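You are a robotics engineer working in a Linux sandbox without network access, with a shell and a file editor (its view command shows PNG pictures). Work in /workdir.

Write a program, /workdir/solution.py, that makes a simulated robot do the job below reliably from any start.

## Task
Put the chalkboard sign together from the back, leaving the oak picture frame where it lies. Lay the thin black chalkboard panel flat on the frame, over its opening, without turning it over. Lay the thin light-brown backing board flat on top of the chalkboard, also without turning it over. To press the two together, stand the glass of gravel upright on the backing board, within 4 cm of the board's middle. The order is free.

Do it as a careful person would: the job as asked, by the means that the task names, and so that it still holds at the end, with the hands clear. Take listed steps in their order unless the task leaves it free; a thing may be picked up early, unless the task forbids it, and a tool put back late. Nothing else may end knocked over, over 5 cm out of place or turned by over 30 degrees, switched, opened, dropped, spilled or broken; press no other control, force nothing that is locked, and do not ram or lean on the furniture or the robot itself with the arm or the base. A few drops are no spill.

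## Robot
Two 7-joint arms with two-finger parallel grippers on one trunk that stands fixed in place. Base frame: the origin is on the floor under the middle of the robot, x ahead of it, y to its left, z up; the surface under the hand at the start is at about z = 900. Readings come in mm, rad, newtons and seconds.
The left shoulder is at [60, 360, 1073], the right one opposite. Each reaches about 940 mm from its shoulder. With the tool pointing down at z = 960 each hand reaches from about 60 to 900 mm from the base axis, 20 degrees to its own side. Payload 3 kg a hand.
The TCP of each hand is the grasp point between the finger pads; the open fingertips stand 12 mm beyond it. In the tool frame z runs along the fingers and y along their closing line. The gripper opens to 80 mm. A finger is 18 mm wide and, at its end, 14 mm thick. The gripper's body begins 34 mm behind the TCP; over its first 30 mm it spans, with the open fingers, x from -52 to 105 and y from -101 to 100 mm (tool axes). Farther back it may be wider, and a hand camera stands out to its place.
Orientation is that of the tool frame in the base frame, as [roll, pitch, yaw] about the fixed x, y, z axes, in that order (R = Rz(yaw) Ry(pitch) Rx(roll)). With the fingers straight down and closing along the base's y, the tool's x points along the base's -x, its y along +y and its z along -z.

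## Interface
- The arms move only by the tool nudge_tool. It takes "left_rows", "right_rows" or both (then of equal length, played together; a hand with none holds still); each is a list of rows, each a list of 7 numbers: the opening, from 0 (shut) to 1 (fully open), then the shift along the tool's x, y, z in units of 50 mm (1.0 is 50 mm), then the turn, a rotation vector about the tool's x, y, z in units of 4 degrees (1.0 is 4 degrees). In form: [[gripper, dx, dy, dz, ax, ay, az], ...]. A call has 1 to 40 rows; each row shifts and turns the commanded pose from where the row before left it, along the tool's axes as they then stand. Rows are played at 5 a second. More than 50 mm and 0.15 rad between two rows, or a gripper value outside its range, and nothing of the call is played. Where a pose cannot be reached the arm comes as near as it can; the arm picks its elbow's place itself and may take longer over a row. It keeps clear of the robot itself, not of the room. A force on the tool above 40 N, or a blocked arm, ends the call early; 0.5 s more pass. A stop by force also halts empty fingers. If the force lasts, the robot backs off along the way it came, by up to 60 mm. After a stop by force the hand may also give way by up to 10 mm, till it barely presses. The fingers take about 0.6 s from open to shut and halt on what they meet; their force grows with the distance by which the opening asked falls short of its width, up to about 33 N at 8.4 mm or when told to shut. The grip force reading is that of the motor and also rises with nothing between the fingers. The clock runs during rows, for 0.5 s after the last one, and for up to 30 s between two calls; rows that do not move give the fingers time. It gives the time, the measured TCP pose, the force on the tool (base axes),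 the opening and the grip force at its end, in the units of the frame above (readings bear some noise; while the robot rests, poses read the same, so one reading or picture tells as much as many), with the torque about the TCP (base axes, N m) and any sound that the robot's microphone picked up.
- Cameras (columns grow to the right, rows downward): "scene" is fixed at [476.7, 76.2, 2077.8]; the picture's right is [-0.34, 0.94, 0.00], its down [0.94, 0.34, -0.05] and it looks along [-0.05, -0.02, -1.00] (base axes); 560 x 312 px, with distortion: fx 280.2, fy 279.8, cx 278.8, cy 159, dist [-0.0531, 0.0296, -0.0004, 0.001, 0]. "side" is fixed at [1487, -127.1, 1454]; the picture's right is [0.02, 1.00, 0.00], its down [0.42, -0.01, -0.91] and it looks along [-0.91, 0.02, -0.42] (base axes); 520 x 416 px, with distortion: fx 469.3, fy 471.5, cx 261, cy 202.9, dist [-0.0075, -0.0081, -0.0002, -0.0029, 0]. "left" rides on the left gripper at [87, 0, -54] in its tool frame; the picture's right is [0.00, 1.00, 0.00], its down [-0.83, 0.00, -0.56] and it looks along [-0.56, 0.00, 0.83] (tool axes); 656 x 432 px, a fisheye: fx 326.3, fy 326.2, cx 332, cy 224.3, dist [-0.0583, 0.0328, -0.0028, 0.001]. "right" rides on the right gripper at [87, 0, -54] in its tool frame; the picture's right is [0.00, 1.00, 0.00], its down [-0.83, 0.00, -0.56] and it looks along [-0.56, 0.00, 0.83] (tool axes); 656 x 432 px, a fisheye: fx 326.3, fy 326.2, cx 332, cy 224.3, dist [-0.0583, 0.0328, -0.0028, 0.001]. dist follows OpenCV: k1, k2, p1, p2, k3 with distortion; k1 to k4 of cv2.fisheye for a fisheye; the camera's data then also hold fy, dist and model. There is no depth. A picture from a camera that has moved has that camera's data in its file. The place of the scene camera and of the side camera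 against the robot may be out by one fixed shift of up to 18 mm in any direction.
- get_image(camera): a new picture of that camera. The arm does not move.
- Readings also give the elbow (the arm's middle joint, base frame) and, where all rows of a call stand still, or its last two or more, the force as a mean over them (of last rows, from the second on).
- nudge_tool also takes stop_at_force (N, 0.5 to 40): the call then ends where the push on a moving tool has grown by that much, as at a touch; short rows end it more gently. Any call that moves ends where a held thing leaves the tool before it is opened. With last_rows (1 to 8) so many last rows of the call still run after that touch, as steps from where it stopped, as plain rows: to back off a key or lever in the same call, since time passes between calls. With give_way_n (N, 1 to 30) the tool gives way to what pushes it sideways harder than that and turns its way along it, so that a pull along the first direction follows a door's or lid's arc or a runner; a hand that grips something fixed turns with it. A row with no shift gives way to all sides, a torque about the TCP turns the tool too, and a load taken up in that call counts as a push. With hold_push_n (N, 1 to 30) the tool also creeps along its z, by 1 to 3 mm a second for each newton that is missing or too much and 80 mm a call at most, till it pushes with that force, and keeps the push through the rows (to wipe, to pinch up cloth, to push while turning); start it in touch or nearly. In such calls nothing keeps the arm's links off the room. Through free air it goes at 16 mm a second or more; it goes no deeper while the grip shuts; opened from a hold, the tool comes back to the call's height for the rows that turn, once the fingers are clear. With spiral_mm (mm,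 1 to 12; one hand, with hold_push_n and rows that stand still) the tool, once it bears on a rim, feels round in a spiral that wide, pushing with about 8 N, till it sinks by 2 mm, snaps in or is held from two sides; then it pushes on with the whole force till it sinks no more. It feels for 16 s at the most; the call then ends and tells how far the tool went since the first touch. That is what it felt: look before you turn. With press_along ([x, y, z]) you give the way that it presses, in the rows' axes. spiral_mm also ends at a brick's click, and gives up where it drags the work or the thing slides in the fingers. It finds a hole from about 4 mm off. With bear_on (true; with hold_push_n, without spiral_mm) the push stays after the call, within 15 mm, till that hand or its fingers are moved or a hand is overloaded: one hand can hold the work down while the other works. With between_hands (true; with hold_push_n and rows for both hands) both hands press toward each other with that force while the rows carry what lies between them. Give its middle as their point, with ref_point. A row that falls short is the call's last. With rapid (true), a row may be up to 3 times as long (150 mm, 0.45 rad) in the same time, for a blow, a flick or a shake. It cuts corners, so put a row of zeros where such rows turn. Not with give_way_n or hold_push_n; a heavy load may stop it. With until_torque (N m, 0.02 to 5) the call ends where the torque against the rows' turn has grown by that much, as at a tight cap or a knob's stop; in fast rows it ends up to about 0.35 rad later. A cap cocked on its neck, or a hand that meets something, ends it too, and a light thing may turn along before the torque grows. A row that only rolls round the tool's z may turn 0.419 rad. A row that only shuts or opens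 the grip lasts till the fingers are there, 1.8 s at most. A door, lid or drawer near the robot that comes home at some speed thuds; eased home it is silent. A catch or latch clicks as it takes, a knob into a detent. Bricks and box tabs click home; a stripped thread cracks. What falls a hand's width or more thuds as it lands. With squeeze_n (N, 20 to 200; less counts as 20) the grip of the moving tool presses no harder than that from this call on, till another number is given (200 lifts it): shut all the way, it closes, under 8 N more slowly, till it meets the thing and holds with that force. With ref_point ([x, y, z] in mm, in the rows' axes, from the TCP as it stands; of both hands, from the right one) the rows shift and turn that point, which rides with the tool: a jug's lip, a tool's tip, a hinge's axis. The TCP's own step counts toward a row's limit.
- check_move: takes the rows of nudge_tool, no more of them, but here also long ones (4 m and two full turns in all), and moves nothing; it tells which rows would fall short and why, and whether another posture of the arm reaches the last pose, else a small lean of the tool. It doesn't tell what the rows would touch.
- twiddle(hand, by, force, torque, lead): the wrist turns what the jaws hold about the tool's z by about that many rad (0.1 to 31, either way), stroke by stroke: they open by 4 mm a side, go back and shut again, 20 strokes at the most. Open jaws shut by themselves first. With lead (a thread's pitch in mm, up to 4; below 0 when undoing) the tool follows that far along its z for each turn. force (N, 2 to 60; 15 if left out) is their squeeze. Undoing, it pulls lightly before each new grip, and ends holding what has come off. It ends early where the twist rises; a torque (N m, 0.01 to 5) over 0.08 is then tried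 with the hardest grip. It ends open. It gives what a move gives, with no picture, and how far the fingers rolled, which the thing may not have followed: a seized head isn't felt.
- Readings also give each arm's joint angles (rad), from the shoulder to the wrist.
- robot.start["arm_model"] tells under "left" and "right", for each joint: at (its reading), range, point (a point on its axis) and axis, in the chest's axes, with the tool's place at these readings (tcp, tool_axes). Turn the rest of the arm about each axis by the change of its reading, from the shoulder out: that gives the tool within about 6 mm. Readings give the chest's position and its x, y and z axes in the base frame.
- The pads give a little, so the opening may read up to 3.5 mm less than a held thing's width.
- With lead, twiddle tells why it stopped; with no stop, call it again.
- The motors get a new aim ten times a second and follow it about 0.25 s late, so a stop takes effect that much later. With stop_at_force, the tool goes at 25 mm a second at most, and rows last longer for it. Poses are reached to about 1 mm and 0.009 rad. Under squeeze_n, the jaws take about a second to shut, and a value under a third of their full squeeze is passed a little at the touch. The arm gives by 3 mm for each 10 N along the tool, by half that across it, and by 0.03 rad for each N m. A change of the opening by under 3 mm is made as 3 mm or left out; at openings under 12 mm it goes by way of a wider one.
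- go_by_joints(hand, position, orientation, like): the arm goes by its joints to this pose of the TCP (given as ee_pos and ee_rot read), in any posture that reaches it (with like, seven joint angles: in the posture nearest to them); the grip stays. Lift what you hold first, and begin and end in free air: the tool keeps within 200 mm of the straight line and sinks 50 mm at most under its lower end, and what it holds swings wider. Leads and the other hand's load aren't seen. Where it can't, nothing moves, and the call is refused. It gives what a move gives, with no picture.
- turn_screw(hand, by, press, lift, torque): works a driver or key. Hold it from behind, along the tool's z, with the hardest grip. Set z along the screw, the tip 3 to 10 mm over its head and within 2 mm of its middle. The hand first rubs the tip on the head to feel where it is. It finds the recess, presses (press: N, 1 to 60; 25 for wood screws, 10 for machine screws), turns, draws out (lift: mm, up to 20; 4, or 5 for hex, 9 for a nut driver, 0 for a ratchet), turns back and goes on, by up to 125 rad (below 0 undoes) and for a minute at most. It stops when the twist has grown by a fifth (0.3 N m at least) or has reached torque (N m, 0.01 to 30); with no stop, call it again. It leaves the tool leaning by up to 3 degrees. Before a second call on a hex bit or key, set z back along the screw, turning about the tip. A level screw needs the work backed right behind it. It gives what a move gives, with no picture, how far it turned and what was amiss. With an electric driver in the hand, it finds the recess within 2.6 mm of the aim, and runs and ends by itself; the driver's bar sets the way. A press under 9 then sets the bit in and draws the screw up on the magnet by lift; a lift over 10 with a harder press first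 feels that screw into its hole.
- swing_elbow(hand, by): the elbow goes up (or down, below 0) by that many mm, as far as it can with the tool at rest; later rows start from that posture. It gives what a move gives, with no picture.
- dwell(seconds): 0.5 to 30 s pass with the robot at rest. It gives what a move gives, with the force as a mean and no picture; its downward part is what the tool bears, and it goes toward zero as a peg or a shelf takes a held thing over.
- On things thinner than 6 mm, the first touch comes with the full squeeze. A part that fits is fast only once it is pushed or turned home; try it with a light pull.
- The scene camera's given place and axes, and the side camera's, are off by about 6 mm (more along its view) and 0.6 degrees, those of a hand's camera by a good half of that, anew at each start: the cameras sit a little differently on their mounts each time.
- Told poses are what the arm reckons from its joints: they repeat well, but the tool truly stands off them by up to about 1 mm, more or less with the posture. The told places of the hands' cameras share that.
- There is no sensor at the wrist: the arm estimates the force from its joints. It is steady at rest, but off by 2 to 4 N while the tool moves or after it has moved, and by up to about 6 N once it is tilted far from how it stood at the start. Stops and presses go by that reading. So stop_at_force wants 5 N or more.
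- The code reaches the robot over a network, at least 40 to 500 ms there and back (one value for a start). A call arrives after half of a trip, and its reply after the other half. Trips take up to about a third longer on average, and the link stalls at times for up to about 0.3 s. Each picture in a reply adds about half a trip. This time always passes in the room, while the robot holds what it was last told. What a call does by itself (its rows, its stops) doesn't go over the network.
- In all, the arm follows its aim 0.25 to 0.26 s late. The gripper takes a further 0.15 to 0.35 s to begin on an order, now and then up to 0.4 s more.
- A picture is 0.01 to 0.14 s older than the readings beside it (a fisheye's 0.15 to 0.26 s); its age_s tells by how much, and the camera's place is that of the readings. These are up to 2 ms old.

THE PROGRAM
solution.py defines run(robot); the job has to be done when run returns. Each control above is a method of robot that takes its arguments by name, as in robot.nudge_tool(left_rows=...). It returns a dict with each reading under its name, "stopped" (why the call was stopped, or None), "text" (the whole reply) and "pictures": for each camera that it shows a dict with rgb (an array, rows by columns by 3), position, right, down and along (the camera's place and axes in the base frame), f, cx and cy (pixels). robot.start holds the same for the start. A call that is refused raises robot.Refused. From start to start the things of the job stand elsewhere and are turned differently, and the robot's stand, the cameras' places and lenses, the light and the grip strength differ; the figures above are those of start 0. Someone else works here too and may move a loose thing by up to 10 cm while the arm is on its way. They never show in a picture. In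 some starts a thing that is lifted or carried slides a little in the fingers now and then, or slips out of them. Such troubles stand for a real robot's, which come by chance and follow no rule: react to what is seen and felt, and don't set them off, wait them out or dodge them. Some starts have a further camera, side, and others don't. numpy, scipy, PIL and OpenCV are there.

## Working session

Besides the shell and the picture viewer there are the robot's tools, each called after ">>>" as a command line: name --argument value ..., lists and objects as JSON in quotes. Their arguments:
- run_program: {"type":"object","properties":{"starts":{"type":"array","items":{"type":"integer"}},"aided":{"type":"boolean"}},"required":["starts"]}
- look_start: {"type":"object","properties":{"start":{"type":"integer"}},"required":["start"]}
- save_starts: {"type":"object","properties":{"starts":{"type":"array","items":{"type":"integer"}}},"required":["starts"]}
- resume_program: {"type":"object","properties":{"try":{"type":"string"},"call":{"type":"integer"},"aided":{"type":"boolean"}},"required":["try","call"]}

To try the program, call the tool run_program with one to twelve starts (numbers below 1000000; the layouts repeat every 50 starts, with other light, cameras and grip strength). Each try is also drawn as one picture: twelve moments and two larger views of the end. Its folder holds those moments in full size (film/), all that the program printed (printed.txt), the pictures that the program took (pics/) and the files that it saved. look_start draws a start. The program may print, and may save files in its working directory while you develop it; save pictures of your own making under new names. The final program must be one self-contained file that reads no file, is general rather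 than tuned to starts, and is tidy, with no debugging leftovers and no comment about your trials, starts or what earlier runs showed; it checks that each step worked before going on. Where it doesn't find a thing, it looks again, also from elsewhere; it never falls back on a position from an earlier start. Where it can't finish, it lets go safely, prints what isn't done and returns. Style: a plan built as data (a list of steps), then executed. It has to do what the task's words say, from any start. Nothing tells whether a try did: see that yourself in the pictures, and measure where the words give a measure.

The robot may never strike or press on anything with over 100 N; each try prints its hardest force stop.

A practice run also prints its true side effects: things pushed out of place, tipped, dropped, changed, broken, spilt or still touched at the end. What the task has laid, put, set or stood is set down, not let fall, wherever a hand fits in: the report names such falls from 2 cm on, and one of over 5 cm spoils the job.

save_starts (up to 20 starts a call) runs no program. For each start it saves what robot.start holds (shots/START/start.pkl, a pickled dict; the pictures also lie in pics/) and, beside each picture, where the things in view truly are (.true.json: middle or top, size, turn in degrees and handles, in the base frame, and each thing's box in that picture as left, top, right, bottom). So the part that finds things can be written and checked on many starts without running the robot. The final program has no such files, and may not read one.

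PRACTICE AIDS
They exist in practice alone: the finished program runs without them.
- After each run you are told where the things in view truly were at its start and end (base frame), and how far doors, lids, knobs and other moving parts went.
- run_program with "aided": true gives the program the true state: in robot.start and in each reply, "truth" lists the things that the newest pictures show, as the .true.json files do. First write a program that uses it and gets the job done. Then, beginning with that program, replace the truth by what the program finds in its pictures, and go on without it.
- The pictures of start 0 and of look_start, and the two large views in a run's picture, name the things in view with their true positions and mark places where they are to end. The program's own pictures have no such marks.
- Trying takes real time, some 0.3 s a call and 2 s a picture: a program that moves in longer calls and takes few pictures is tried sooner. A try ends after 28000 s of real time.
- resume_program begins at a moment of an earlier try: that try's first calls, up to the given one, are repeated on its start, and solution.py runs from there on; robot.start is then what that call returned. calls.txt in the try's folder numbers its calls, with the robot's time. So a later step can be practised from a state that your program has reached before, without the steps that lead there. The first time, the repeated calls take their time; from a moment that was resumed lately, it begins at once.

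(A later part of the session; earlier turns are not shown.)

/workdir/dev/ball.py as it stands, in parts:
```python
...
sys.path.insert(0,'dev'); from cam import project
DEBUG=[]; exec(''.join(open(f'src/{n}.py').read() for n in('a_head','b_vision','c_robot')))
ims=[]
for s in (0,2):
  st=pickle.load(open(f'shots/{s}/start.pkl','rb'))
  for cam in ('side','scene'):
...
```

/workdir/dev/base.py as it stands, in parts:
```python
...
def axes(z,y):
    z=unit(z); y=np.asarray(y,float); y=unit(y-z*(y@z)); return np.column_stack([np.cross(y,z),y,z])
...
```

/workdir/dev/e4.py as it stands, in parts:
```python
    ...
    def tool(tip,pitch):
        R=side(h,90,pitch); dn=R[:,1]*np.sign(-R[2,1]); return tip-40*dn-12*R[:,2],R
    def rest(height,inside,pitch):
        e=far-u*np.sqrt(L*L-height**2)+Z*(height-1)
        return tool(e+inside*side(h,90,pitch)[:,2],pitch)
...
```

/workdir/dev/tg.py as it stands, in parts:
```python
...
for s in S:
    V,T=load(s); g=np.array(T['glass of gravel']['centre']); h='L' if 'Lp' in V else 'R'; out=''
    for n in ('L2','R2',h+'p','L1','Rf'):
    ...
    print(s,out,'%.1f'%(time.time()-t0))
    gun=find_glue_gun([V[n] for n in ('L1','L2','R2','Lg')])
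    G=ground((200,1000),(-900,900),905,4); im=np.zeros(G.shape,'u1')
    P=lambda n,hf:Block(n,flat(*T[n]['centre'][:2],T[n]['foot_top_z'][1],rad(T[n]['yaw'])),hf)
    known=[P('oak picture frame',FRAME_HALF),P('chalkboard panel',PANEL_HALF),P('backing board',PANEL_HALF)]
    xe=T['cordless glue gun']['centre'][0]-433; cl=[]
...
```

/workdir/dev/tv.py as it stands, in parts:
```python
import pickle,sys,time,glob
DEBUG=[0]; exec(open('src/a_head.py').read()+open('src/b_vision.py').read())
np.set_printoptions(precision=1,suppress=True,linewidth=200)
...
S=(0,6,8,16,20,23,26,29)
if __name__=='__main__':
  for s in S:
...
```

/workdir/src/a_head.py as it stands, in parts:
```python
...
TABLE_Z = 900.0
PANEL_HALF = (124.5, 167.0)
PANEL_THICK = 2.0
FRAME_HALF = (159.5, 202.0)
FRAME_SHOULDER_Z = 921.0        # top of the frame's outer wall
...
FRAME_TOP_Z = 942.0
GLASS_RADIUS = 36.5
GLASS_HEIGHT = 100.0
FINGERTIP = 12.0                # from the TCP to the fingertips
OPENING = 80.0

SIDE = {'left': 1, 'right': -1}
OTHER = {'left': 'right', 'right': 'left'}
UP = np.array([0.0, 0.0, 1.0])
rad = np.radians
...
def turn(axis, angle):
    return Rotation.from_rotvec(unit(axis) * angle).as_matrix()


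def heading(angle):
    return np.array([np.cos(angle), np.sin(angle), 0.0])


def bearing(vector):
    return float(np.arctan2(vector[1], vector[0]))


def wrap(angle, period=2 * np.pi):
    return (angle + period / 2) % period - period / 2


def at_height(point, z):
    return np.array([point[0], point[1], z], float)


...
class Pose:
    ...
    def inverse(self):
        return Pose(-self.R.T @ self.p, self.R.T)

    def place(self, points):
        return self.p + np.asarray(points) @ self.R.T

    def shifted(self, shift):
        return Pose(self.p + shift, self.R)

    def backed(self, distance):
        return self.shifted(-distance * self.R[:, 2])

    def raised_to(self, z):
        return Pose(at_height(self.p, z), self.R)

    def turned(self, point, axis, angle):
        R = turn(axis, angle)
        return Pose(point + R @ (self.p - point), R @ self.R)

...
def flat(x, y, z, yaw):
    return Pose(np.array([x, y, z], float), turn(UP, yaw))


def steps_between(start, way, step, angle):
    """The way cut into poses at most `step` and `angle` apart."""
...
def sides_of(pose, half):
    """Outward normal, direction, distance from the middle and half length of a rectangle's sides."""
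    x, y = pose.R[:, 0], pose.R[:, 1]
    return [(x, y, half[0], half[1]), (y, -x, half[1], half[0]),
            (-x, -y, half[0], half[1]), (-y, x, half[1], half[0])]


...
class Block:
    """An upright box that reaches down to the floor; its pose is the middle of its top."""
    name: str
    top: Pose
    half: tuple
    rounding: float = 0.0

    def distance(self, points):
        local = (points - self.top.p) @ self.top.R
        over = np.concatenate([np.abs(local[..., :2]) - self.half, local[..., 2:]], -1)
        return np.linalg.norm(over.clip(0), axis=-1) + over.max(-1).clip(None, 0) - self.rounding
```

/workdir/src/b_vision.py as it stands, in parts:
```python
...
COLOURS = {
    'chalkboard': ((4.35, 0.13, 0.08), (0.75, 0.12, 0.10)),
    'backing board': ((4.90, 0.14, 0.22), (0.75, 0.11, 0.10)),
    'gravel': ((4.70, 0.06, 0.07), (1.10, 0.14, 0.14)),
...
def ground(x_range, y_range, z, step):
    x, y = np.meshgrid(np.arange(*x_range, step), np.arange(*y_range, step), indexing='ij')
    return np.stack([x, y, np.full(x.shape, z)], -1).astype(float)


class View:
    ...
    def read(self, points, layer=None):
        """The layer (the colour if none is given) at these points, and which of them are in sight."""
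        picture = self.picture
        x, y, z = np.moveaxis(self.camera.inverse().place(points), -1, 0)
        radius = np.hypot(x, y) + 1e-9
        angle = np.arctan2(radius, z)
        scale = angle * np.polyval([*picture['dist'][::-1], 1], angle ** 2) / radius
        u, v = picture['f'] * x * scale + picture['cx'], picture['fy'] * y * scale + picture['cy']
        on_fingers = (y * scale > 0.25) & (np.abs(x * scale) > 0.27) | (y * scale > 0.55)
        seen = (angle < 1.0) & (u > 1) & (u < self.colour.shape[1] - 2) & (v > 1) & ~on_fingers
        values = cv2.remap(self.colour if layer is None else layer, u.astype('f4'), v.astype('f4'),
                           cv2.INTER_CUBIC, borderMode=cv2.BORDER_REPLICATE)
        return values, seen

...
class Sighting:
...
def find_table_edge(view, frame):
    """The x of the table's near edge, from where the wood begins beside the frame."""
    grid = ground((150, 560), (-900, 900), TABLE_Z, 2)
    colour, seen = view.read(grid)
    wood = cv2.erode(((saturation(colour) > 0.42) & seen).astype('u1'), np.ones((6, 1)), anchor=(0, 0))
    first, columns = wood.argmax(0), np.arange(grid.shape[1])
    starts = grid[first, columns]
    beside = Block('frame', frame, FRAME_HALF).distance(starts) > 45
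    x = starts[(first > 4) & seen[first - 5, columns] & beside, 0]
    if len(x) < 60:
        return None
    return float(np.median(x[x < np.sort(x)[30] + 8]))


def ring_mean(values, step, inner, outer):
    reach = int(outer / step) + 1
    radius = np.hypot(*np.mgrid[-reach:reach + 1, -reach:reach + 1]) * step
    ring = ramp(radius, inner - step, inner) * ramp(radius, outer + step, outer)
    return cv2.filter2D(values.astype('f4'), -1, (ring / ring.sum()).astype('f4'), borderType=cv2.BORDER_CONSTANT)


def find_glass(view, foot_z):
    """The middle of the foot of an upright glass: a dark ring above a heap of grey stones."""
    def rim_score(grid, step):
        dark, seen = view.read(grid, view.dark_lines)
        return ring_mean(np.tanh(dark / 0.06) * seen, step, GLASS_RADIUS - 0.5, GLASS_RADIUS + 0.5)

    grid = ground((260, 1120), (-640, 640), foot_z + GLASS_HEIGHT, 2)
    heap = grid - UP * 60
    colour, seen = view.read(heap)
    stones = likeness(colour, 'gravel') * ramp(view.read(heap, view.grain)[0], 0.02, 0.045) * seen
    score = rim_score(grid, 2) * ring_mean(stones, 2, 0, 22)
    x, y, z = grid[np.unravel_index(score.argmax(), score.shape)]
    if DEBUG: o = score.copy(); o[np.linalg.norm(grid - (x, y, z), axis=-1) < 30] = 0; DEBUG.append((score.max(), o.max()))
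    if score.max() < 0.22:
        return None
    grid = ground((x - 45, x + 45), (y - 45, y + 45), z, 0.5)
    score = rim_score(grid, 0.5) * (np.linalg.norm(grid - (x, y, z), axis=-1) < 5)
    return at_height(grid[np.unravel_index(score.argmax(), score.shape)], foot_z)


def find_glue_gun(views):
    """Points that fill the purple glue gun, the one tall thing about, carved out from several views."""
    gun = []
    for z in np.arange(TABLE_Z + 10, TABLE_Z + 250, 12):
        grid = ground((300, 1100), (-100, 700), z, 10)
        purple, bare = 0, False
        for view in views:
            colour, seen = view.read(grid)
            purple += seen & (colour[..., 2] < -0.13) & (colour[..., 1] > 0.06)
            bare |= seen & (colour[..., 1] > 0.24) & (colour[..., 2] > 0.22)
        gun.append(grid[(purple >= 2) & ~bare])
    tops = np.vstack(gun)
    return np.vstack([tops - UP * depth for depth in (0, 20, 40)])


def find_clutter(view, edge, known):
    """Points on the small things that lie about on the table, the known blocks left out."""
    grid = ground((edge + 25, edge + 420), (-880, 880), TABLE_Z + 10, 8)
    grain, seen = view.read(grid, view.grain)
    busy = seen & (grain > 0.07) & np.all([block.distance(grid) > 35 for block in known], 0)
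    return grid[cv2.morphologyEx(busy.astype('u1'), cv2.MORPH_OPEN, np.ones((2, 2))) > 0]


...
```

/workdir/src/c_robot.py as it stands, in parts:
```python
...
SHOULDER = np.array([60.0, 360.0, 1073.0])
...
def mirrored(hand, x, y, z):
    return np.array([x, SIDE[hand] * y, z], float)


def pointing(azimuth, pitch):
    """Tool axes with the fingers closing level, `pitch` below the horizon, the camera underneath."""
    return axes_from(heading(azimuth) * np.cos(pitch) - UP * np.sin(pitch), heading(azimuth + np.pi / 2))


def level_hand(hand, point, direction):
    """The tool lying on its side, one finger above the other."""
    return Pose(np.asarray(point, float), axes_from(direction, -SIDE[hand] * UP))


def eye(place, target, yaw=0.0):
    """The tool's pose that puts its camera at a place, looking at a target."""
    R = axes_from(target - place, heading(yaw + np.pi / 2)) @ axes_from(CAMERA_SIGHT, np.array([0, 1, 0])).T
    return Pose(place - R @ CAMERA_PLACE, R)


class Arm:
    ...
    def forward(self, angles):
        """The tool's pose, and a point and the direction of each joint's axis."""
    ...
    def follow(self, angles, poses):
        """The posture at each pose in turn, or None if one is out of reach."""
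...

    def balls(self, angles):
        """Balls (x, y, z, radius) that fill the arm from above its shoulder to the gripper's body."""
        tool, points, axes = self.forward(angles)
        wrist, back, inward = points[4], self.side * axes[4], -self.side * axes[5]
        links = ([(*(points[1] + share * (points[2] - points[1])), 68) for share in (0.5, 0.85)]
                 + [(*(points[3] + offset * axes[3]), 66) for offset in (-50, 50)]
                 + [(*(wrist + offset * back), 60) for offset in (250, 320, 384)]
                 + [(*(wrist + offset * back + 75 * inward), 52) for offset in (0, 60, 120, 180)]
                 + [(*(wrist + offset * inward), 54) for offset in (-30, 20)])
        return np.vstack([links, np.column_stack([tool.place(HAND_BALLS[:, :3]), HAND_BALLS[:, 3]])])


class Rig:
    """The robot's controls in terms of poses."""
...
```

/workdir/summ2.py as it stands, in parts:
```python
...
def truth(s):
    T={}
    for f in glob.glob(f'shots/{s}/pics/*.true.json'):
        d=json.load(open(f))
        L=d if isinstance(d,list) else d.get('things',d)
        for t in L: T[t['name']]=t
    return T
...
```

View /workdir/v/a.png

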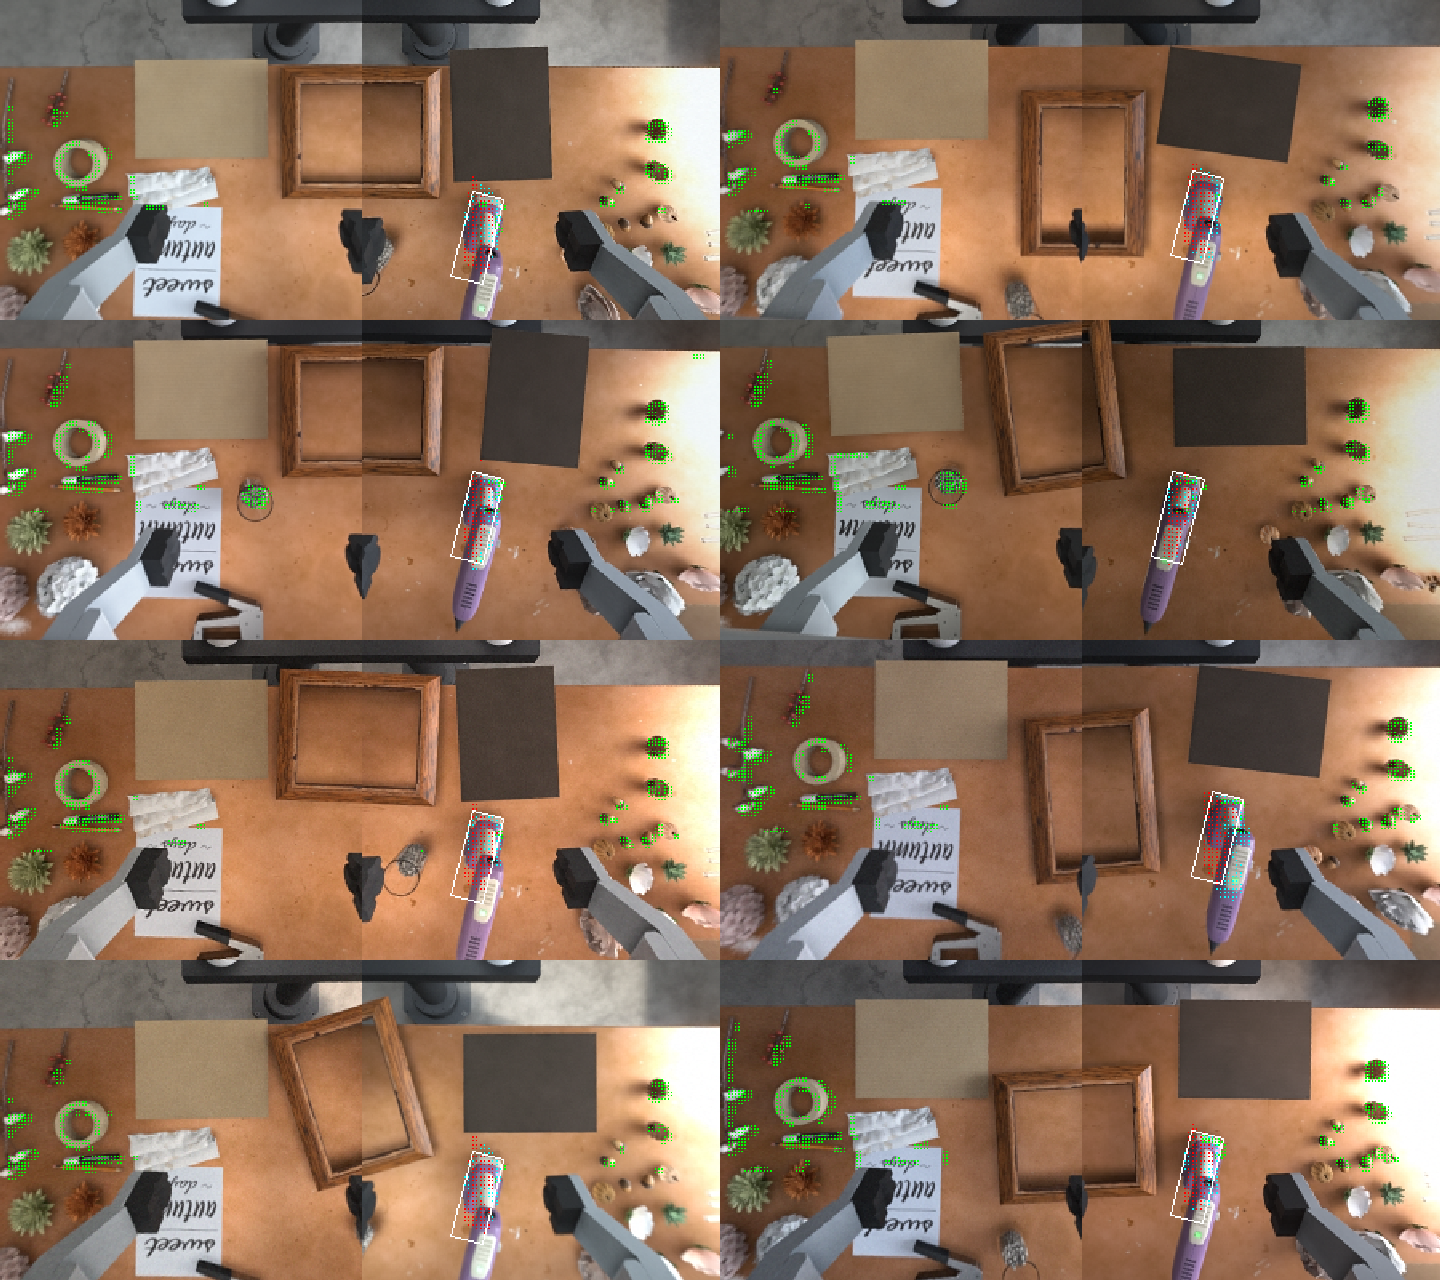

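```bash
cd /workdir; python3 - <<'E'
s=open('src/b_vision.py').read()
a=s.index("def find_glue_gun"); b=s.index("def find_clutter")
s=s[:a]+'''def find_glue_gun(views):
    """Points that fill the purple glue gun, the one tall thing about, carved out from several views."""
    shapes = []
    for view in views:
        purple = ((view.colour[..., 2] < -0.13) & (view.colour[..., 1] > 0.06)).astype('u1')
        shapes.append(cv2.dilate(cv2.morphologyEx(purple, cv2.MORPH_CLOSE, np.ones((21, 21))), np.ones((3, 3))))
    points, filled = [], False
    for z in np.arange(TABLE_Z + 240, TABLE_Z, -12):
        grid = ground((300, 1100), (-300, 700), z, 10)
        inside, seen = np.array([view.read(grid, shape) for view, shape in zip(views, shapes)]).swapaxes(0, 1) > 0
        filled = filled | ((seen.sum(0) >= 3) & np.all(inside | ~seen, 0))
        points.append(grid[filled])
    return np.vstack(points)


'''+s[b:]
s=s.replace("    score = rim_score(grid, 2) * ring_mean(stones, 2, 0, 22)\n","    score = rim_score(grid, 2) * (ring_mean(stones, 2, 0, 22) - ring_mean(stones, 2, 46, 60)).clip(0)\n")
s=s.replace("(y * scale > 0.25)","(y * scale > 0.235)")
open('src/b_vision.py','w').write(s)
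E
sed -i "s/('L1','L2','R2','Lg')/('L1','L2','R2','Lg','Rg')/" dev/tg.py; python3 dev/tg.py
```

```text
0  | L2 [-0.5  0. ] 0.76 0.14 | R2 [-4.5 -0.5] 0.78 0.22 | Lp [0. 0.] 0.37 0.14 | L1 None 0.13 0.11 | Rf [-3.  2.] 0.78 0.12 0.1
   gun 633 [690. 260. 912.] [ 810.  350. 1116.] edge 360.0 [364.0, 350.0, 362.0, 350.0]
6  | L2 [-6. 10.] 0.51 0.15 | R2 [ 0.5 -1.5] 0.55 0.15 | Rp [2. 0.] 0.32 0.17 | L1 [-16.5   3.5] 0.48 0.26 | Rf None 0.20 0.11 0.1
   gun 1146 [590. 260. 912.] [ 770.  350. 1116.] edge 260.0 [268.0, 256.0, 258.0, 272.0]
8  | L2 [-2.5  2. ] 0.58 0.21 | R2 [-3.  -0.5] 0.73 0.15 | Lp [-1.  3.] 0.28 0.16 | L1 [-4.  2.] 0.44 0.25 | Rf None 0.13 0.10 0.1
   gun 1308 [640. 270. 912.] [ 810.  350. 1116.] edge 310.0 [300.0, 300.0, 312.0, 302.0]
16  | L2 [-0.5 -1.5] 0.79 0.18 | R2 [-3.5  0.5] 0.77 0.17 | Lp [ 2.5 -2. ] 0.29 0.14 | L1 None 0.17 0.14 | Rf [-2.  5.] 0.76 0.15 0.1
   gun 830 [690. 260. 912.] [ 810.  350. 1116.] edge 360.0 [362.0, 350.0, 360.0, 354.0]
20  | L2 [-0.5 -1. ] 0.65 0.20 | R2 [0.  0.5] 0.78 0.21 | Rp [0.5 1. ] 0.38 0.07 | L1 None 0.20 0.10 | Rf None 0.15 0.14 0.1
   gun 1899 [640. 260. 912.] [ 830.  350. 1128.] edge 310.0 [312.0, 302.0, 316.0, 314.0]
23  | L2 [-6.  7.] 0.45 0.15 | R2 [0. 0.] 0.44 0.18 | Rp [-1.  0.] 0.35 0.20 | L1 [-11.5  -0.5] 0.39 0.21 | Rf [-0.5  3. ] 0.35 0.11 0.1
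   gun 864 [620. 210. 912.] [ 770.  290. 1116.] edge 260.0 [258.0, 264.0, 256.0, 264.0]
26  | L2 [-1.  -0.5] 0.70 0.18 | R2 [ 2.5 -1.5] 0.74 0.18 | Rp [0.5 0. ] 0.44 0.05 | L1 None 0.15 0.14 | Rf [ 6. -4.] 0.69 0.14 0.1
   gun 1118 [620. 310. 912.] [ 770.  420. 1116.] edge 260.0 [262.0, 255.0, 266.0, 264.0]
29  | L2 [-4. -5.] 0.50 0.13 | R2 [-2.   1.5] 0.71 0.13 | Rp [1.  1.5] 0.44 0.08 | L1 [-105.   477.5] 0.27 0.16 | Rf None 0.14 0.11 0.1
   gun 987 [680. 260. 912.] [ 820.  340. 1116.] edge 310.0 [308.0, 312.0, 310.0, 312.0]
```

```bash
cd /workdir; python3 - <<'E'
s=open('src/b_vision.py').read()
a=s.index("def find_glue_gun"); b=s.index("def find_clutter")
s=s[:a]+'''def find_glue_gun(views):
    """Points that fill the purple glue gun, the one tall thing about, carved out from several views."""
    points = []
    for z in np.arange(TABLE_Z + GLUE_GUN_HEIGHT, TABLE_Z, -12):
        grid = ground((300, 1100), (-300, 700), z, 10)
        purple, bare = 0, False
        for view in views:
            colour, seen = view.read(grid)
            purple += seen & (colour[..., 2] < -0.13) & (colour[..., 1] > 0.06)
            bare |= seen & (colour[..., 1] > 0.2) & (colour[..., 2] > 0.18)
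        points.append(grid[(purple >= 2) & ~bare])
    return np.vstack(points)


'''+s[b:]
s=s.replace("if score.max() < 0.22:","if score.max() < 0.28:")
open('src/b_vision.py','w').write(s)
s=open('src/a_head.py').read()
s=s.replace("GLASS_HEIGHT = 100.0\n","GLASS_HEIGHT = 100.0\nGLUE_GUN_HEIGHT = 216.0\n")
s=s.replace('''    """An upright box that reaches down to the floor; its pose is the middle of its top."""
    name: str
    top: Pose
    half: tuple
    rounding: float = 0.0
''','''    """An upright box that reaches down to the floor; `top` is the middle of its top."""
    top: Pose
    half: tuple
    margin: float = 0.0
''').replace("- self.rounding","- self.margin")
s+='''
class Cloud:
    """A thing known only by points on it."""

    def __init__(self, points, margin):
        self.tree, self.margin = cKDTree(points), margin

    def distance(self, points):
        return self.tree.query(points, distance_upper_bound=150)[0].clip(0, 150) - self.margin

'''
open('src/a_head.py','w').write(s)
s=open('src/b_vision.py').read()
s=s.replace("Block('frame', frame, FRAME_HALF)","Block(frame, FRAME_HALF)")
open('src/b_vision.py','w').write(s)
E
sed -i 's/Block(n,flat/Block(flat/' dev/tg.py; python3 dev/tg.py | grep gun
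cat > src/d_plan.py <<'E'

# ---------------------------------------------------------------- planning

CARRY_Z = 1060.0            # a level hand's body clears the frame from here
GRIP_DEPTH = 12.0           # of the TCP inside a panel's edge
PANEL_GRIP_Z = TABLE_Z + 2.5
LAY_RISE = 85.0             # of a panel's held edge when its far edge comes down
HOVER = 22.0
LEAN_BACK = pointing(0, rad(115))

PANEL_POINTS = np.array([(x, y, 0) for x, y in product(*(np.linspace(-h, h, 8) for h in PANEL_HALF))])
GLASS_POINTS = np.array([GLASS_RADIUS * heading(a) + UP * z for a in rad(np.arange(0, 360, 30)) for z in (0, 50, 100)])


@dataclass
class Edge:
    """The edge of a panel by which it is taken."""
    index: int              # which of sides_of()
    offset: float = 0.0     # of the grip from the edge's middle, along the edge

    def of(self, panel):
        return sides_of(panel, PANEL_HALF)[self.index]


def outer_edge(hand, panel):
    """The edge that faces away from the robot's middle and a little toward the robot."""
    facing = heading(SIDE[hand] * rad(108))
    return Edge(int(np.argmax([normal @ facing for normal, *_ in sides_of(panel, PANEL_HALF)])))


def skew_of(hand, panel):
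    """How far the outer edge is turned toward the robot."""
    return SIDE[hand] * bearing(outer_edge(hand, panel).of(panel)[0]) - np.pi / 2


def edge_grip(hand, panel, edge):
    normal, direction, distance, _ = edge.of(panel)
    point = panel.p + (distance - GRIP_DEPTH) * normal + edge.offset * direction
    return level_hand(hand, at_height(point, PANEL_GRIP_Z), -normal)


def corner_grip(hand, panel, slant):
    """At the near end of the outer edge, the fingers turned by `slant` from that edge's normal."""
    normal, direction, distance, length = outer_edge(hand, panel).of(panel)
    near = SIDE[hand] * direction
    point = panel.p + (distance - 12) * normal + (length - 15) * near
    return level_hand(hand, at_height(point, PANEL_GRIP_Z), -normal * np.cos(slant) - near * np.sin(slant))


def resting_pose(hand, frame, edge, top_z):
    """The panel in the rebate, its held edge on the side that the hand can reach."""
    poses = [flat(*frame.p[:2], top_z, frame.yaw + half_turn) for half_turn in (0, np.pi)]
    return max(poses, key=lambda pose: edge.of(pose)[0] @ heading(SIDE[hand] * rad(130)))


def propped_pose(rest, edge):
    """The panel with its far edge on the ledge, just short of the wall, and its held edge raised."""
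    normal, direction, distance, _ = edge.of(rest)
    return rest.turned(rest.p - distance * normal, direction, -np.arcsin(LAY_RISE / 2 / distance)).shifted(1.5 * normal)


def release_way(tool, rest, edge):
    """From the opened hand on: lowers the held edge on the lower finger, then draws that finger away."""
    normal, direction, distance, _ = edge.of(rest)
    hinge = rest.p - distance * normal + direction * ((tool.p - rest.p) @ direction)

    def finger_at(reach, height, inside, pitch):
        R = turn(direction, np.arcsin(-tool.R[2, 2]) - rad(pitch)) @ tool.R
        lower = -R[:, 1] * np.sign(R[2, 1])
        tip = hinge + normal * reach + UP * (height - PANEL_THICK) + inside * R[:, 2]
        return Pose(tip - OPENING / 2 * lower - FINGERTIP * R[:, 2], R)

    length = 2 * distance
    lowering = [finger_at(np.sqrt(length ** 2 - height ** 2) - 2, height, inside, pitch)
                for height, inside, pitch in ((41, 16, 30), (28, 10, 48))]
    leaving = [finger_at(length + back, height, 0, 48) for back, height in ((-1, 16.5), (6, 13), (20, 18))]
    return lowering, leaving


class Planner:
    """Knows where things stand and finds ways for the hands among them."""

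    def __init__(self, rig):
        self.rig = rig
        self.edge = None
        self.solids = {f'{hand} column': Block(flat(*mirrored(hand, *SHOULDER), 0), (0, 0), 88) for hand in SIDE}
        self.solids['table'] = Block(flat(1240, 0, TABLE_Z, 0), (1000, 2000), 6)

    def note_table(self, edge):
        self.edge = edge
        self.solids['table'] = Block(flat(edge + 1000, 0, TABLE_Z, 0), (1000, 2000), 7)

    def note_frame(self, frame):
        self.frame = frame
        self.solids['frame'] = Block(frame.raised_to(FRAME_SHOULDER_Z + 4), FRAME_HALF, 4)
        self.solids['rebate'] = Block(frame.raised_to(FRAME_TOP_Z), np.add(PANEL_HALF, 14), 3)

    def note_panel(self, name, pose):
        self.solids[name] = Block(pose, PANEL_HALF, 4)

    def note_glass(self, foot):
        self.glass = foot
        self.solids['glass'] = Block(flat(*foot[:2], foot[2] + GLASS_HEIGHT - 6, 0), (24, 24), 22)

    def clear(self, balls, without):
        """Whether balls (step, ball, 4) keep off the solids, or at least come no nearer than they begin."""
        for name, solid in self.solids.items():
            if name not in without:
                gaps = (solid.distance(balls[..., :3]) - balls[..., 3]).min(1)
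                if gaps.min() < min(0, gaps[0] - 1):
                    if DEBUG: DEBUG.append(f'{name} {gaps.min():.0f}')
                    return False
        return True

    def slides_clear(self, name, panel, goal):
        """Whether a panel can slide over the table to the goal."""
        points = np.array([pose.place(PANEL_POINTS) for pose in [panel] + steps_between(panel, [goal], 15, 0.08)])
        return self.clear(np.insert(points, 3, 3, axis=-1), ('table', name))

    def walk(self, hand, way, start=None, opening=None, load=None, without=()):
        """The posture at the end of a way, or None if the way is out of reach or blocked.

        The fingers count if their opening is given; `load` holds points of a carried thing, in tool axes.
        """
        arm, other = self.rig.arms[hand], OTHER[hand]
        start = self.rig.angles(hand) if start is None else start
        poses = [arm.forward(start)[0]]
        poses += steps_between(poses[0], way, 30, 0.14)
        postures = arm.follow(start, poses)
        if postures is None:
            if DEBUG: DEBUG.append('reach')
            return None
        balls = np.array([arm.balls(angles) for angles in postures])
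        if opening is not None:
            spread = opening * OPENING / 2
            fingers = [(0, side * (spread + out), z) for side in (-1, 1) for out, z in ((7, 3), (10, -12), (16, -26))]
            balls = np.hstack([balls, [np.insert(pose.place(fingers), 3, 10, axis=1) for pose in poses]])
        if not self.clear(balls, (*without, hand + ' column')):
            return None
        if load is not None:
            carried = np.array([np.insert(pose.place(load), 3, 1, axis=1) for pose in poses])
            if not self.clear(carried, without):
                return None
            balls = np.hstack([balls, carried])
        others = self.rig.arms[other].balls(self.rig.angles(other))
        gaps = np.array([(cdist(step[:, :3], others[:, :3]) - step[:, 3:] - others[:, 3]).min() for step in balls])
        if DEBUG and gaps.min() < min(25, gaps[0] - 1): DEBUG.append('other arm')
        return postures[-1] if gaps.min() >= min(25, gaps[0] - 1) else None

    def route(self, hand, goal, opening=1.0, start=None):
        """A free way for the empty hand to the goal and the posture there, or (None, None)."""
        here = self.rig.pose(hand) if start is None else self.rig.arms[hand].forward(start)[0]
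        high = Pose(mirrored(hand, 440, 400, 1230), pointing(0, np.pi / 2))
        flank = Pose(mirrored(hand, 360, 620, 1130), turn(UP, SIDE[hand] * rad(20)) @ turn(
            (1, 0, 0), -SIDE[hand] * rad(45)) @ high.R)
        for vias, height in product(([], [flank], [high], [flank, high], [high, flank]), (1030, 1150)):
            rise, sink = ([pose.raised_to(height)] if pose.p[2] < height - 5 else [] for pose in (here, goal))
            way = rise + vias + sink + [goal]
            posture = self.walk(hand, way, start, opening)
            if posture is not None:
                return way, posture
        return None, None

    # ---- panels

    def carry_way(self, hand, name, grip, panel, edge, rest, start):
        """From a grip on a panel, round the shoulder, to where the panel hovers propped over the frame."""
        hold = panel.inverse() @ grip
        hover = (propped_pose(rest, edge) @ hold).shifted(UP * HOVER)
        above = (rest @ hold).raised_to(CARRY_Z)
        above = above.shifted(at_height(hover.p - above.p, 0))
        load = hold.inverse().place(PANEL_POINTS)
        lifted = self.walk(hand, [grip.raised_to(CARRY_Z)], start, 0, load, (name,))
        if lifted is None:
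            return None

        def round_shoulder(radius, place, direction):
            wrist = mirrored(hand, *SHOULDER) + radius * heading(SIDE[hand] * rad(place))
            direction = heading(-SIDE[hand] * rad(direction))
            return level_hand(hand, at_height(wrist + 210 * direction, CARRY_Z), direction)

        for radius, stations in product((350, 320, 400), ([(40, 80)], [(40, 80), (-10, 90)],
                                                          [(40, 80), (0, 90), (-45, 50)],
                                                          [(40, 80), (0, 90), (-35, 65), (-60, 25)])):
            way = [round_shoulder(radius, *station) for station in stations] + [above, hover]
            if self.walk(hand, way, lifted, 0, load, (name,)) is not None:
                return [grip.raised_to(CARRY_Z)] + way
        return None

    def can_lay(self, hand, name, panel, edge, rest):
        """Whether the hand has room to lay a panel that it holds at this place on its edge."""
        hold = panel.inverse() @ edge_grip(hand, panel, edge)
        above, propped = (rest @ hold).raised_to(CARRY_Z), propped_pose(rest, edge) @ hold
        start = self.rig.arms[hand].posture_for(level_hand(hand, mirrored(hand, 430, 160, CARRY_Z), (0, -SIDE[hand], 0)),
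                                                above.shifted(UP * 60))
        way = [above, propped, *sum(release_way(propped, rest, edge), [])]
        return start is not None and self.walk(hand, way, start, without=(name, 'chalkboard')) is not None

    def pickup(self, hand, name, panel, edge, rest):
        """The way to a grip on the panel where it lies, if it can be carried off from there."""
        grip = edge_grip(hand, panel, edge)
        if self.hand_on_table(grip):
            return None
        way, posture = self.route(hand, grip.backed(50), 0.4)
        if way:
            posture = self.walk(hand, [grip], posture, 0.4, without=(name,))
        return way if posture is not None and self.carry_way(hand, name, grip, panel, edge, rest, posture) else None

    def hand_on_table(self, grip):
        """Whether a level hand at the table's height would foul its edge."""
        corners = grip.place([(x, 0, z) for x, z in ((-52, -34), (52, -34), (-10, 12), (10, 12))])
        return corners[:, 0].max() > self.edge - 9

    def pickup_spots(self, hand, name, panel, edge):
        """Places at the table's edge where the hand could take the panel, the nearest first."""
        spots = []
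        for skew, inside, shift in product((28, 34, 40, 46, 52), (46, 38), range(-120, 181, 15)):
            yaw = panel.yaw + SIDE[hand] * (rad(skew) - skew_of(hand, panel))
            spot = flat(self.edge + inside, panel.p[1] + SIDE[hand] * shift, panel.p[2], yaw)
            roomy = all(self.slides_clear(name, spot.shifted(UP * 200), spot.shifted(np.array(play)))
                        for play in ((6, -12, 0), (6, 12, 0)))
            if roomy and not self.hand_on_table(edge_grip(hand, spot, edge).shifted(np.array([5, 0, 0]))):
                spots.append((skew + 0.12 * abs(shift - 30) + 0.8 * (46 - inside), spot))
        return [spot for _, spot in sorted(spots, key=lambda entry: entry[0])]

    def turning(self, hand, name, panel, spot):
        """The way to a grip on the panel's corner, that grip, and where it goes to bring the panel to the spot."""
        for slant in rad(np.array([30, 20, 40, 10, 0])):
            grip = corner_grip(hand, panel, slant)
            goal = spot @ panel.inverse() @ grip
            if self.hand_on_table(grip) or self.hand_on_table(goal):
                continue
            way, posture = self.route(hand, grip.backed(50), 0.4)
            if way and self.walk(hand, [grip, goal, goal.backed(50)], posture, 0.4, without=(name,)) is not None \
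                    and self.slides_clear(name, panel, spot):
                return way, grip, goal
        return None

    def dragging(self, hand, name, panel, spot):
        """Shift and turn that bring the panel's near outer corner well over the table's edge."""
        wanted = np.clip(rad(14) - skew_of(hand, panel), 0, rad(14))
        for share, sideways in product((1, 0.5, 0), (1, 0.5, 0)):
            goal = panel.turned(panel.p, UP, SIDE[hand] * wanted * share)
            corner = corner_grip(hand, goal, 0).p
            shift = np.array([max(self.edge - 62 - corner[0], self.edge + 50 - panel.p[0]),
                              sideways * (spot.p[1] - panel.p[1]), 0])
            if self.slides_clear(name, panel, goal.shifted(shift)):
                return shift, SIDE[hand] * wanted * share
        return None

    # ---- the glass

    def glass_grips(self, hand):
        """Grips round the glass just under its rim, the steep and straight ones first."""
        straight = bearing(self.glass - mirrored(hand, *SHOULDER))
        options = product((80, 65, 55, 45, 38), (0, 20, -20, 40, -40, 65, -65), (0, np.pi))
        for pitch, swing, roll in sorted(options, key=lambda o: -o[0] + 0.3 * abs(o[1]) + 8 * o[2]):
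            short = (90 - pitch) / 7
            depth = min(22, (31 - (GLASS_RADIUS + 1 - short) * np.cos(rad(pitch))) / np.sin(rad(pitch)))
            direction = heading(straight + rad(swing))
            point = self.glass + UP * (GLASS_HEIGHT - max(depth, 10)) - short * direction
            yield Pose(point, pointing(bearing(direction), rad(pitch)) @ turn(UP, roll)), direction

    def glass_way(self, hand, grip, direction, foot, start):
        """Carries the gripped glass low up to the frame, then over it to just above `foot`."""
        stand = flat(*self.glass, 0)
        hold = stand.inverse() @ grip
        load = hold.inverse().place(GLASS_POINTS)
        straight = wrap(bearing(foot - mirrored(hand, *SHOULDER)) - bearing(direction))
        line = self.glass + np.linspace(0, 1, 60)[:, None] * at_height(foot - self.glass, 0)
        last_low = line[max(0, np.argmax(self.solids['frame'].distance(line) < GLASS_RADIUS + 25) - 1)]
        for swing, stop, rise in product((0, straight / 2, straight), (last_low, self.glass), (18, 45, 90)):
            high = foot[2] + rise
            way = [flat(*self.glass + 18 * UP, 0), flat(*stop + 18 * UP, 0), flat(*stop[:2], high, 0),
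                   flat(*foot[:2], high, swing), flat(*foot + 12 * UP, swing)]
            way = [pose @ hold for pose in way]
            posture = self.walk(hand, way, start, None, load, ('glass',))
            if posture is not None and self.walk(hand, [way[-1].backed(90)], posture, without=('glass',)) is not None:
                return way
        return None

    def glass_pickup(self, hand, foot):
        """The way to a place before the glass, the grip and the direction in which the hand comes to it."""
        arm = self.rig.arms[hand]
        for grip, direction in self.glass_grips(hand):
            if np.linalg.norm(grip.backed(210).p - mirrored(hand, *SHOULDER)) > 810:
                continue
            before = grip.shifted(-62 * direction)
            for lift in (0, 25):
                way, posture = self.route(hand, before.shifted(UP * lift))
                if way:
                    posture = self.walk(hand, [grip.shifted(-36 * direction), grip], posture, 1, without=('glass',))
                if posture is not None and self.glass_way(hand, grip, direction, foot, posture):
                    return way, grip, direction
        return None

E
python3 - <<'E'
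s=open('/workdir/src/c_robot.py').read()
s=s.replace('''    def balls(self, angles):''','''    def posture_for(self, *way):
        """The posture at the end of a way from the arm's starting pose, or None."""
        postures = self.follow(self.home, steps_between(self.tool, way, 60, 0.3))
        return postures and postures[-1]

    def balls(self, angles):''')
open('/workdir/src/c_robot.py','w').write(s)
E
cat > dev/sim.py <<'E'
"""Offline planner check: a stand-in rig that follows ways with the arm model."""
import pickle,sys,time,collections
sys.path.insert(0,'.'); from summ2 import truth
DEBUG=[0]; exec(''.join(open(f'src/{n}.py').read() for n in('a_head','b_vision','c_robot','d_plan')))
np.set_printoptions(precision=0,suppress=True,linewidth=200)
class Fake(Rig):
    def __init__(s,st):
        class R: start=st
        Rig.__init__(s,R); s.q={h:s.arms[h].home.copy() for h in SIDE}
    def angles(s,h): return s.q[h]
    def pose(s,h): return s.arms[h].forward(s.q[h])[0]
    def go(s,h,way):
        r=s.arms[h].follow(s.q[h],steps_between(s.pose(h),way,30,0.14)); assert r,'reach'; s.q[h]=r[-1]
def why():
    c=collections.Counter(x.split()[0] for x in DEBUG[1:] if isinstance(x,str)); del DEBUG[1:]; return dict(c)
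def world(s,rng=None):
    T=truth(s); st=pickle.load(open(f'shots/{s}/start.pkl','rb')); rig=Fake(st); P=Planner(rig)
    rag=T['cotton rag']['centre']; xe=round((rag[0]-307)/10)*10; y0=round((rag[1]+472)/10)*10
    f=lambda n,z:flat(*T[n]['centre'][:2],z,rad(T[n]['yaw']))
    P.note_table(xe); P.note_frame(f('oak picture frame',921)); P.note_glass(at_height(T['glass of gravel']['centre'],900))
    g=flat(xe+433,y0+293,0,rad(-14))
    pts=[(x,y,z) for x in range(-115,110,10) for y in (-25,0,25) for z in range(1050,1117,11)]+[(x,y,z) for x in range(-105,10,10) for y in (-40,-20,0,20,40) for z in (912,930,945)]+[(x,y,z) for x in range(-80,-20,10) for y in (-20,0,20) for z in range(950,1050,12)]
    P.solids['gun']=Cloud(g.place(pts),22)
    cl=[(xe+240+48*np.cos(a),y0-695+48*np.sin(a),910) for a in np.arange(0,6.3,.2)]+[(xe+x,y0-751+y,910) for x in range(60,140,8) for y in (-20,0,10)]+[(xe+x+22*np.cos(a),y0+724+22*np.sin(a),910) for x in (155,258) for a in np.arange(0,6.3,.4)]+[(xe+265,y0-y,910) for y in range(385,590,10)]
    P.solids['clutter']=Cloud(np.array(cl),14)
    panels={'chalkboard':f('chalkboard panel',902),'backing board':f('backing board',902)}
    for n,p in panels.items(): P.note_panel(n,p)
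    for h in SIDE: rig.go(h,[rig.pose(h).raised_to(1260),eye(mirrored(h,470,300,1420),mirrored(h,470,260,900))])
    return rig,P,panels
def panel_job(rig,P,h,name,panel):
    o=OTHER[h]; rig.go(o,[eye(mirrored(o,450,80,1400),mirrored(o,450,-200,900))]); log=[]
    for it in range(5):
        e=outer_edge(h,panel); rest=resting_pose(h,P.frame,e,939)
        e=next((x for x in (replace(e,offset=SIDE[h]*k) for k in (0,25,-25,50,75,-50)) if P.can_lay(h,name,panel,x,rest)),None)
        if e is None: return log+['NO LAY',why()]
        why(); way=P.pickup(h,name,panel,e,rest)
        if way:
            g=edge_grip(h,panel,e); rig.go(h,way+[g]); cw=P.carry_way(h,name,g,panel,e,rest,rig.q[h]); rig.go(h,cw)
            log.append(f'pick s{e.offset*SIDE[h]} v{len(cw)-3}'); P.note_panel(name,rest)
            pr=cw[-1].shifted(-UP*HOVER); rig.go(h,[pr,*sum(release_way(pr,rest,e),[])])
            way,_=P.route(h,Pose(at_height(rest.p,975),pointing(0,np.pi/2)))
            if not way: return log+['NO SEAT',why()]
            rig.go(h,way); way,_=P.route(h,eye(mirrored(h,470,300,1420),mirrored(h,470,260,900))); rig.go(h,way); return log
        w=why(); spot=None
        for sp in P.pickup_spots(h,name,panel,e)[:12]:
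            P.note_panel(name,sp); ok=P.pickup(h,name,sp,e,rest); P.note_panel(name,panel)
            if ok: spot=sp; break
        if spot is None: return log+['NO SPOT',why()]
        why(); t=P.turning(h,name,panel,spot)
        if t:
            rig.go(h,t[0]+[t[1],t[2],t[2].backed(50)]); panel=spot; log.append(f'turn {np.degrees(skew_of(h,spot)):.0f} {spot.p[:2]}')
        else:
            w=why(); d=P.dragging(h,name,panel,spot)
            if d is None: return log+['NO DRAG',why()]
            way,_=P.route(h,Pose(at_height(panel.p+(35,0,0),975),LEAN_BACK))
            if not way: return log+['NO DRAG ROUTE',why()]
            rig.go(h,way+[way[-1].raised_to(915),way[-1].raised_to(915).shifted(d[0]).turned(way[-1].p+d[0],UP,2*d[1])])
            panel=panel.turned(panel.p,UP,d[1]).shifted(d[0]); log.append(f'drag {d[0][:2]} {np.degrees(d[1]):.0f}')
        P.note_panel(name,panel)
    return log+['LOOP',w]
def glass_job(rig,P):
    foot=at_height(P.frame.p,941)
    for h in sorted(SIDE,key=lambda h:np.linalg.norm(P.glass-mirrored(h,*SHOULDER))):
        r=P.glass_pickup(h,foot)
        if r: return h,'pitch %.0f swing %.0f flip %d'%(np.degrees(np.arcsin(-r[1].R[2,2])),np.degrees(bearing(r[2])-bearing(P.glass-mirrored(h,*SHOULDER))),r[1].R[2,0]>0),len(r[0])
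    return 'NO GLASS',why()
if __name__=='__main__':
  for s in map(int,sys.argv[1:]):
    rig,P,panels=world(s); t0=time.time()
    a=panel_job(rig,P,'left','chalkboard',panels['chalkboard']); 
    rig.q['left']=rig.arms['left'].posture_for(eye(mirrored('left',470,300,1420),mirrored('left',470,260,900)))
    b=panel_job(rig,P,'right','backing board',panels['backing board']); t1=time.time()
    for h in SIDE: rig.q[h]=rig.arms[h].posture_for(eye(mirrored(h,470,300,1420),mirrored(h,470,260,900)))
    why(); g=glass_job(rig,P)
    print(s,*a,'||',*b,'||',*g,'%.0f %.0f'%(t1-t0,time.time()-t1),flush=True)
E
timeout 550 python3 dev/sim.py 0 4 6 16 29 2
```

```text
   gun 833 [650. 260. 912.] [ 940.  630. 1116.] edge 360.0 [364.0, 350.0, 362.0, 350.0]
   gun 856 [550. 260. 912.] [ 810.  590. 1116.] edge 260.0 [268.0, 256.0, 258.0, 272.0]
   gun 812 [610. 160. 912.] [ 820.  560. 1116.] edge 310.0 [300.0, 300.0, 312.0, 302.0]
   gun 883 [650. 260. 912.] [ 940.  620. 1116.] edge 360.0 [362.0, 350.0, 360.0, 354.0]
   gun 1527 [610. 260. 912.] [ 970.  650. 1116.] edge 310.0 [312.0, 302.0, 316.0, 314.0]
   gun 738 [580. 210. 912.] [ 800.  290. 1116.] edge 260.0 [258.0, 264.0, 256.0, 264.0]
   gun 1297 [580. 310. 912.] [ 900.  690. 1116.] edge 260.0 [262.0, 255.0, 266.0, 264.0]
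   gun 835 [620. 260. 912.] [ 970.  630. 1116.] edge 310.0 [308.0, 312.0, 310.0, 312.0]
0 NO LAY {} || drag [-28. -30.] -14 turn 34 [ 406. -460.] pick s0 v1 || left pitch 80 swing 0 flip 0 2 1 0
4 drag [-28.  30.] 14 turn 34 [306. 470.] pick s0 v1 || drag [-28. -30.] -14 turn 34 [ 306. -460.] pick s0 v1 || left pitch 80 swing 0 flip 0 2 1 0
6 NO LAY {} || drag [-28. -30.] -14 turn 34 [ 306. -460.] pick s0 v1 || right pitch 80 swing 0 flip 0 2 1 0
16 NO LAY {} || NO LAY {} || left pitch 55 swing 0 flip 0 2 0 0
29 NO SPOT {'frame': 27, 'clutter': 5, 'left': 18, 'gun': 72, 'reach': 72} || drag [-28. -30.] -14 turn 34 [ 356. -460.] pick s0 v1 || right pitch 65 swing 0 flip 0 2 3 0
2 drag [-28.  30.] 14 turn 34 [406. 520.] pick s0 v1 || drag [-28. -30.] -14 turn 34 [ 406. -410.] pick s0 v1 NO SEAT {'other': 10} || left pitch 55 swing 65 flip 0 2 2 6
```

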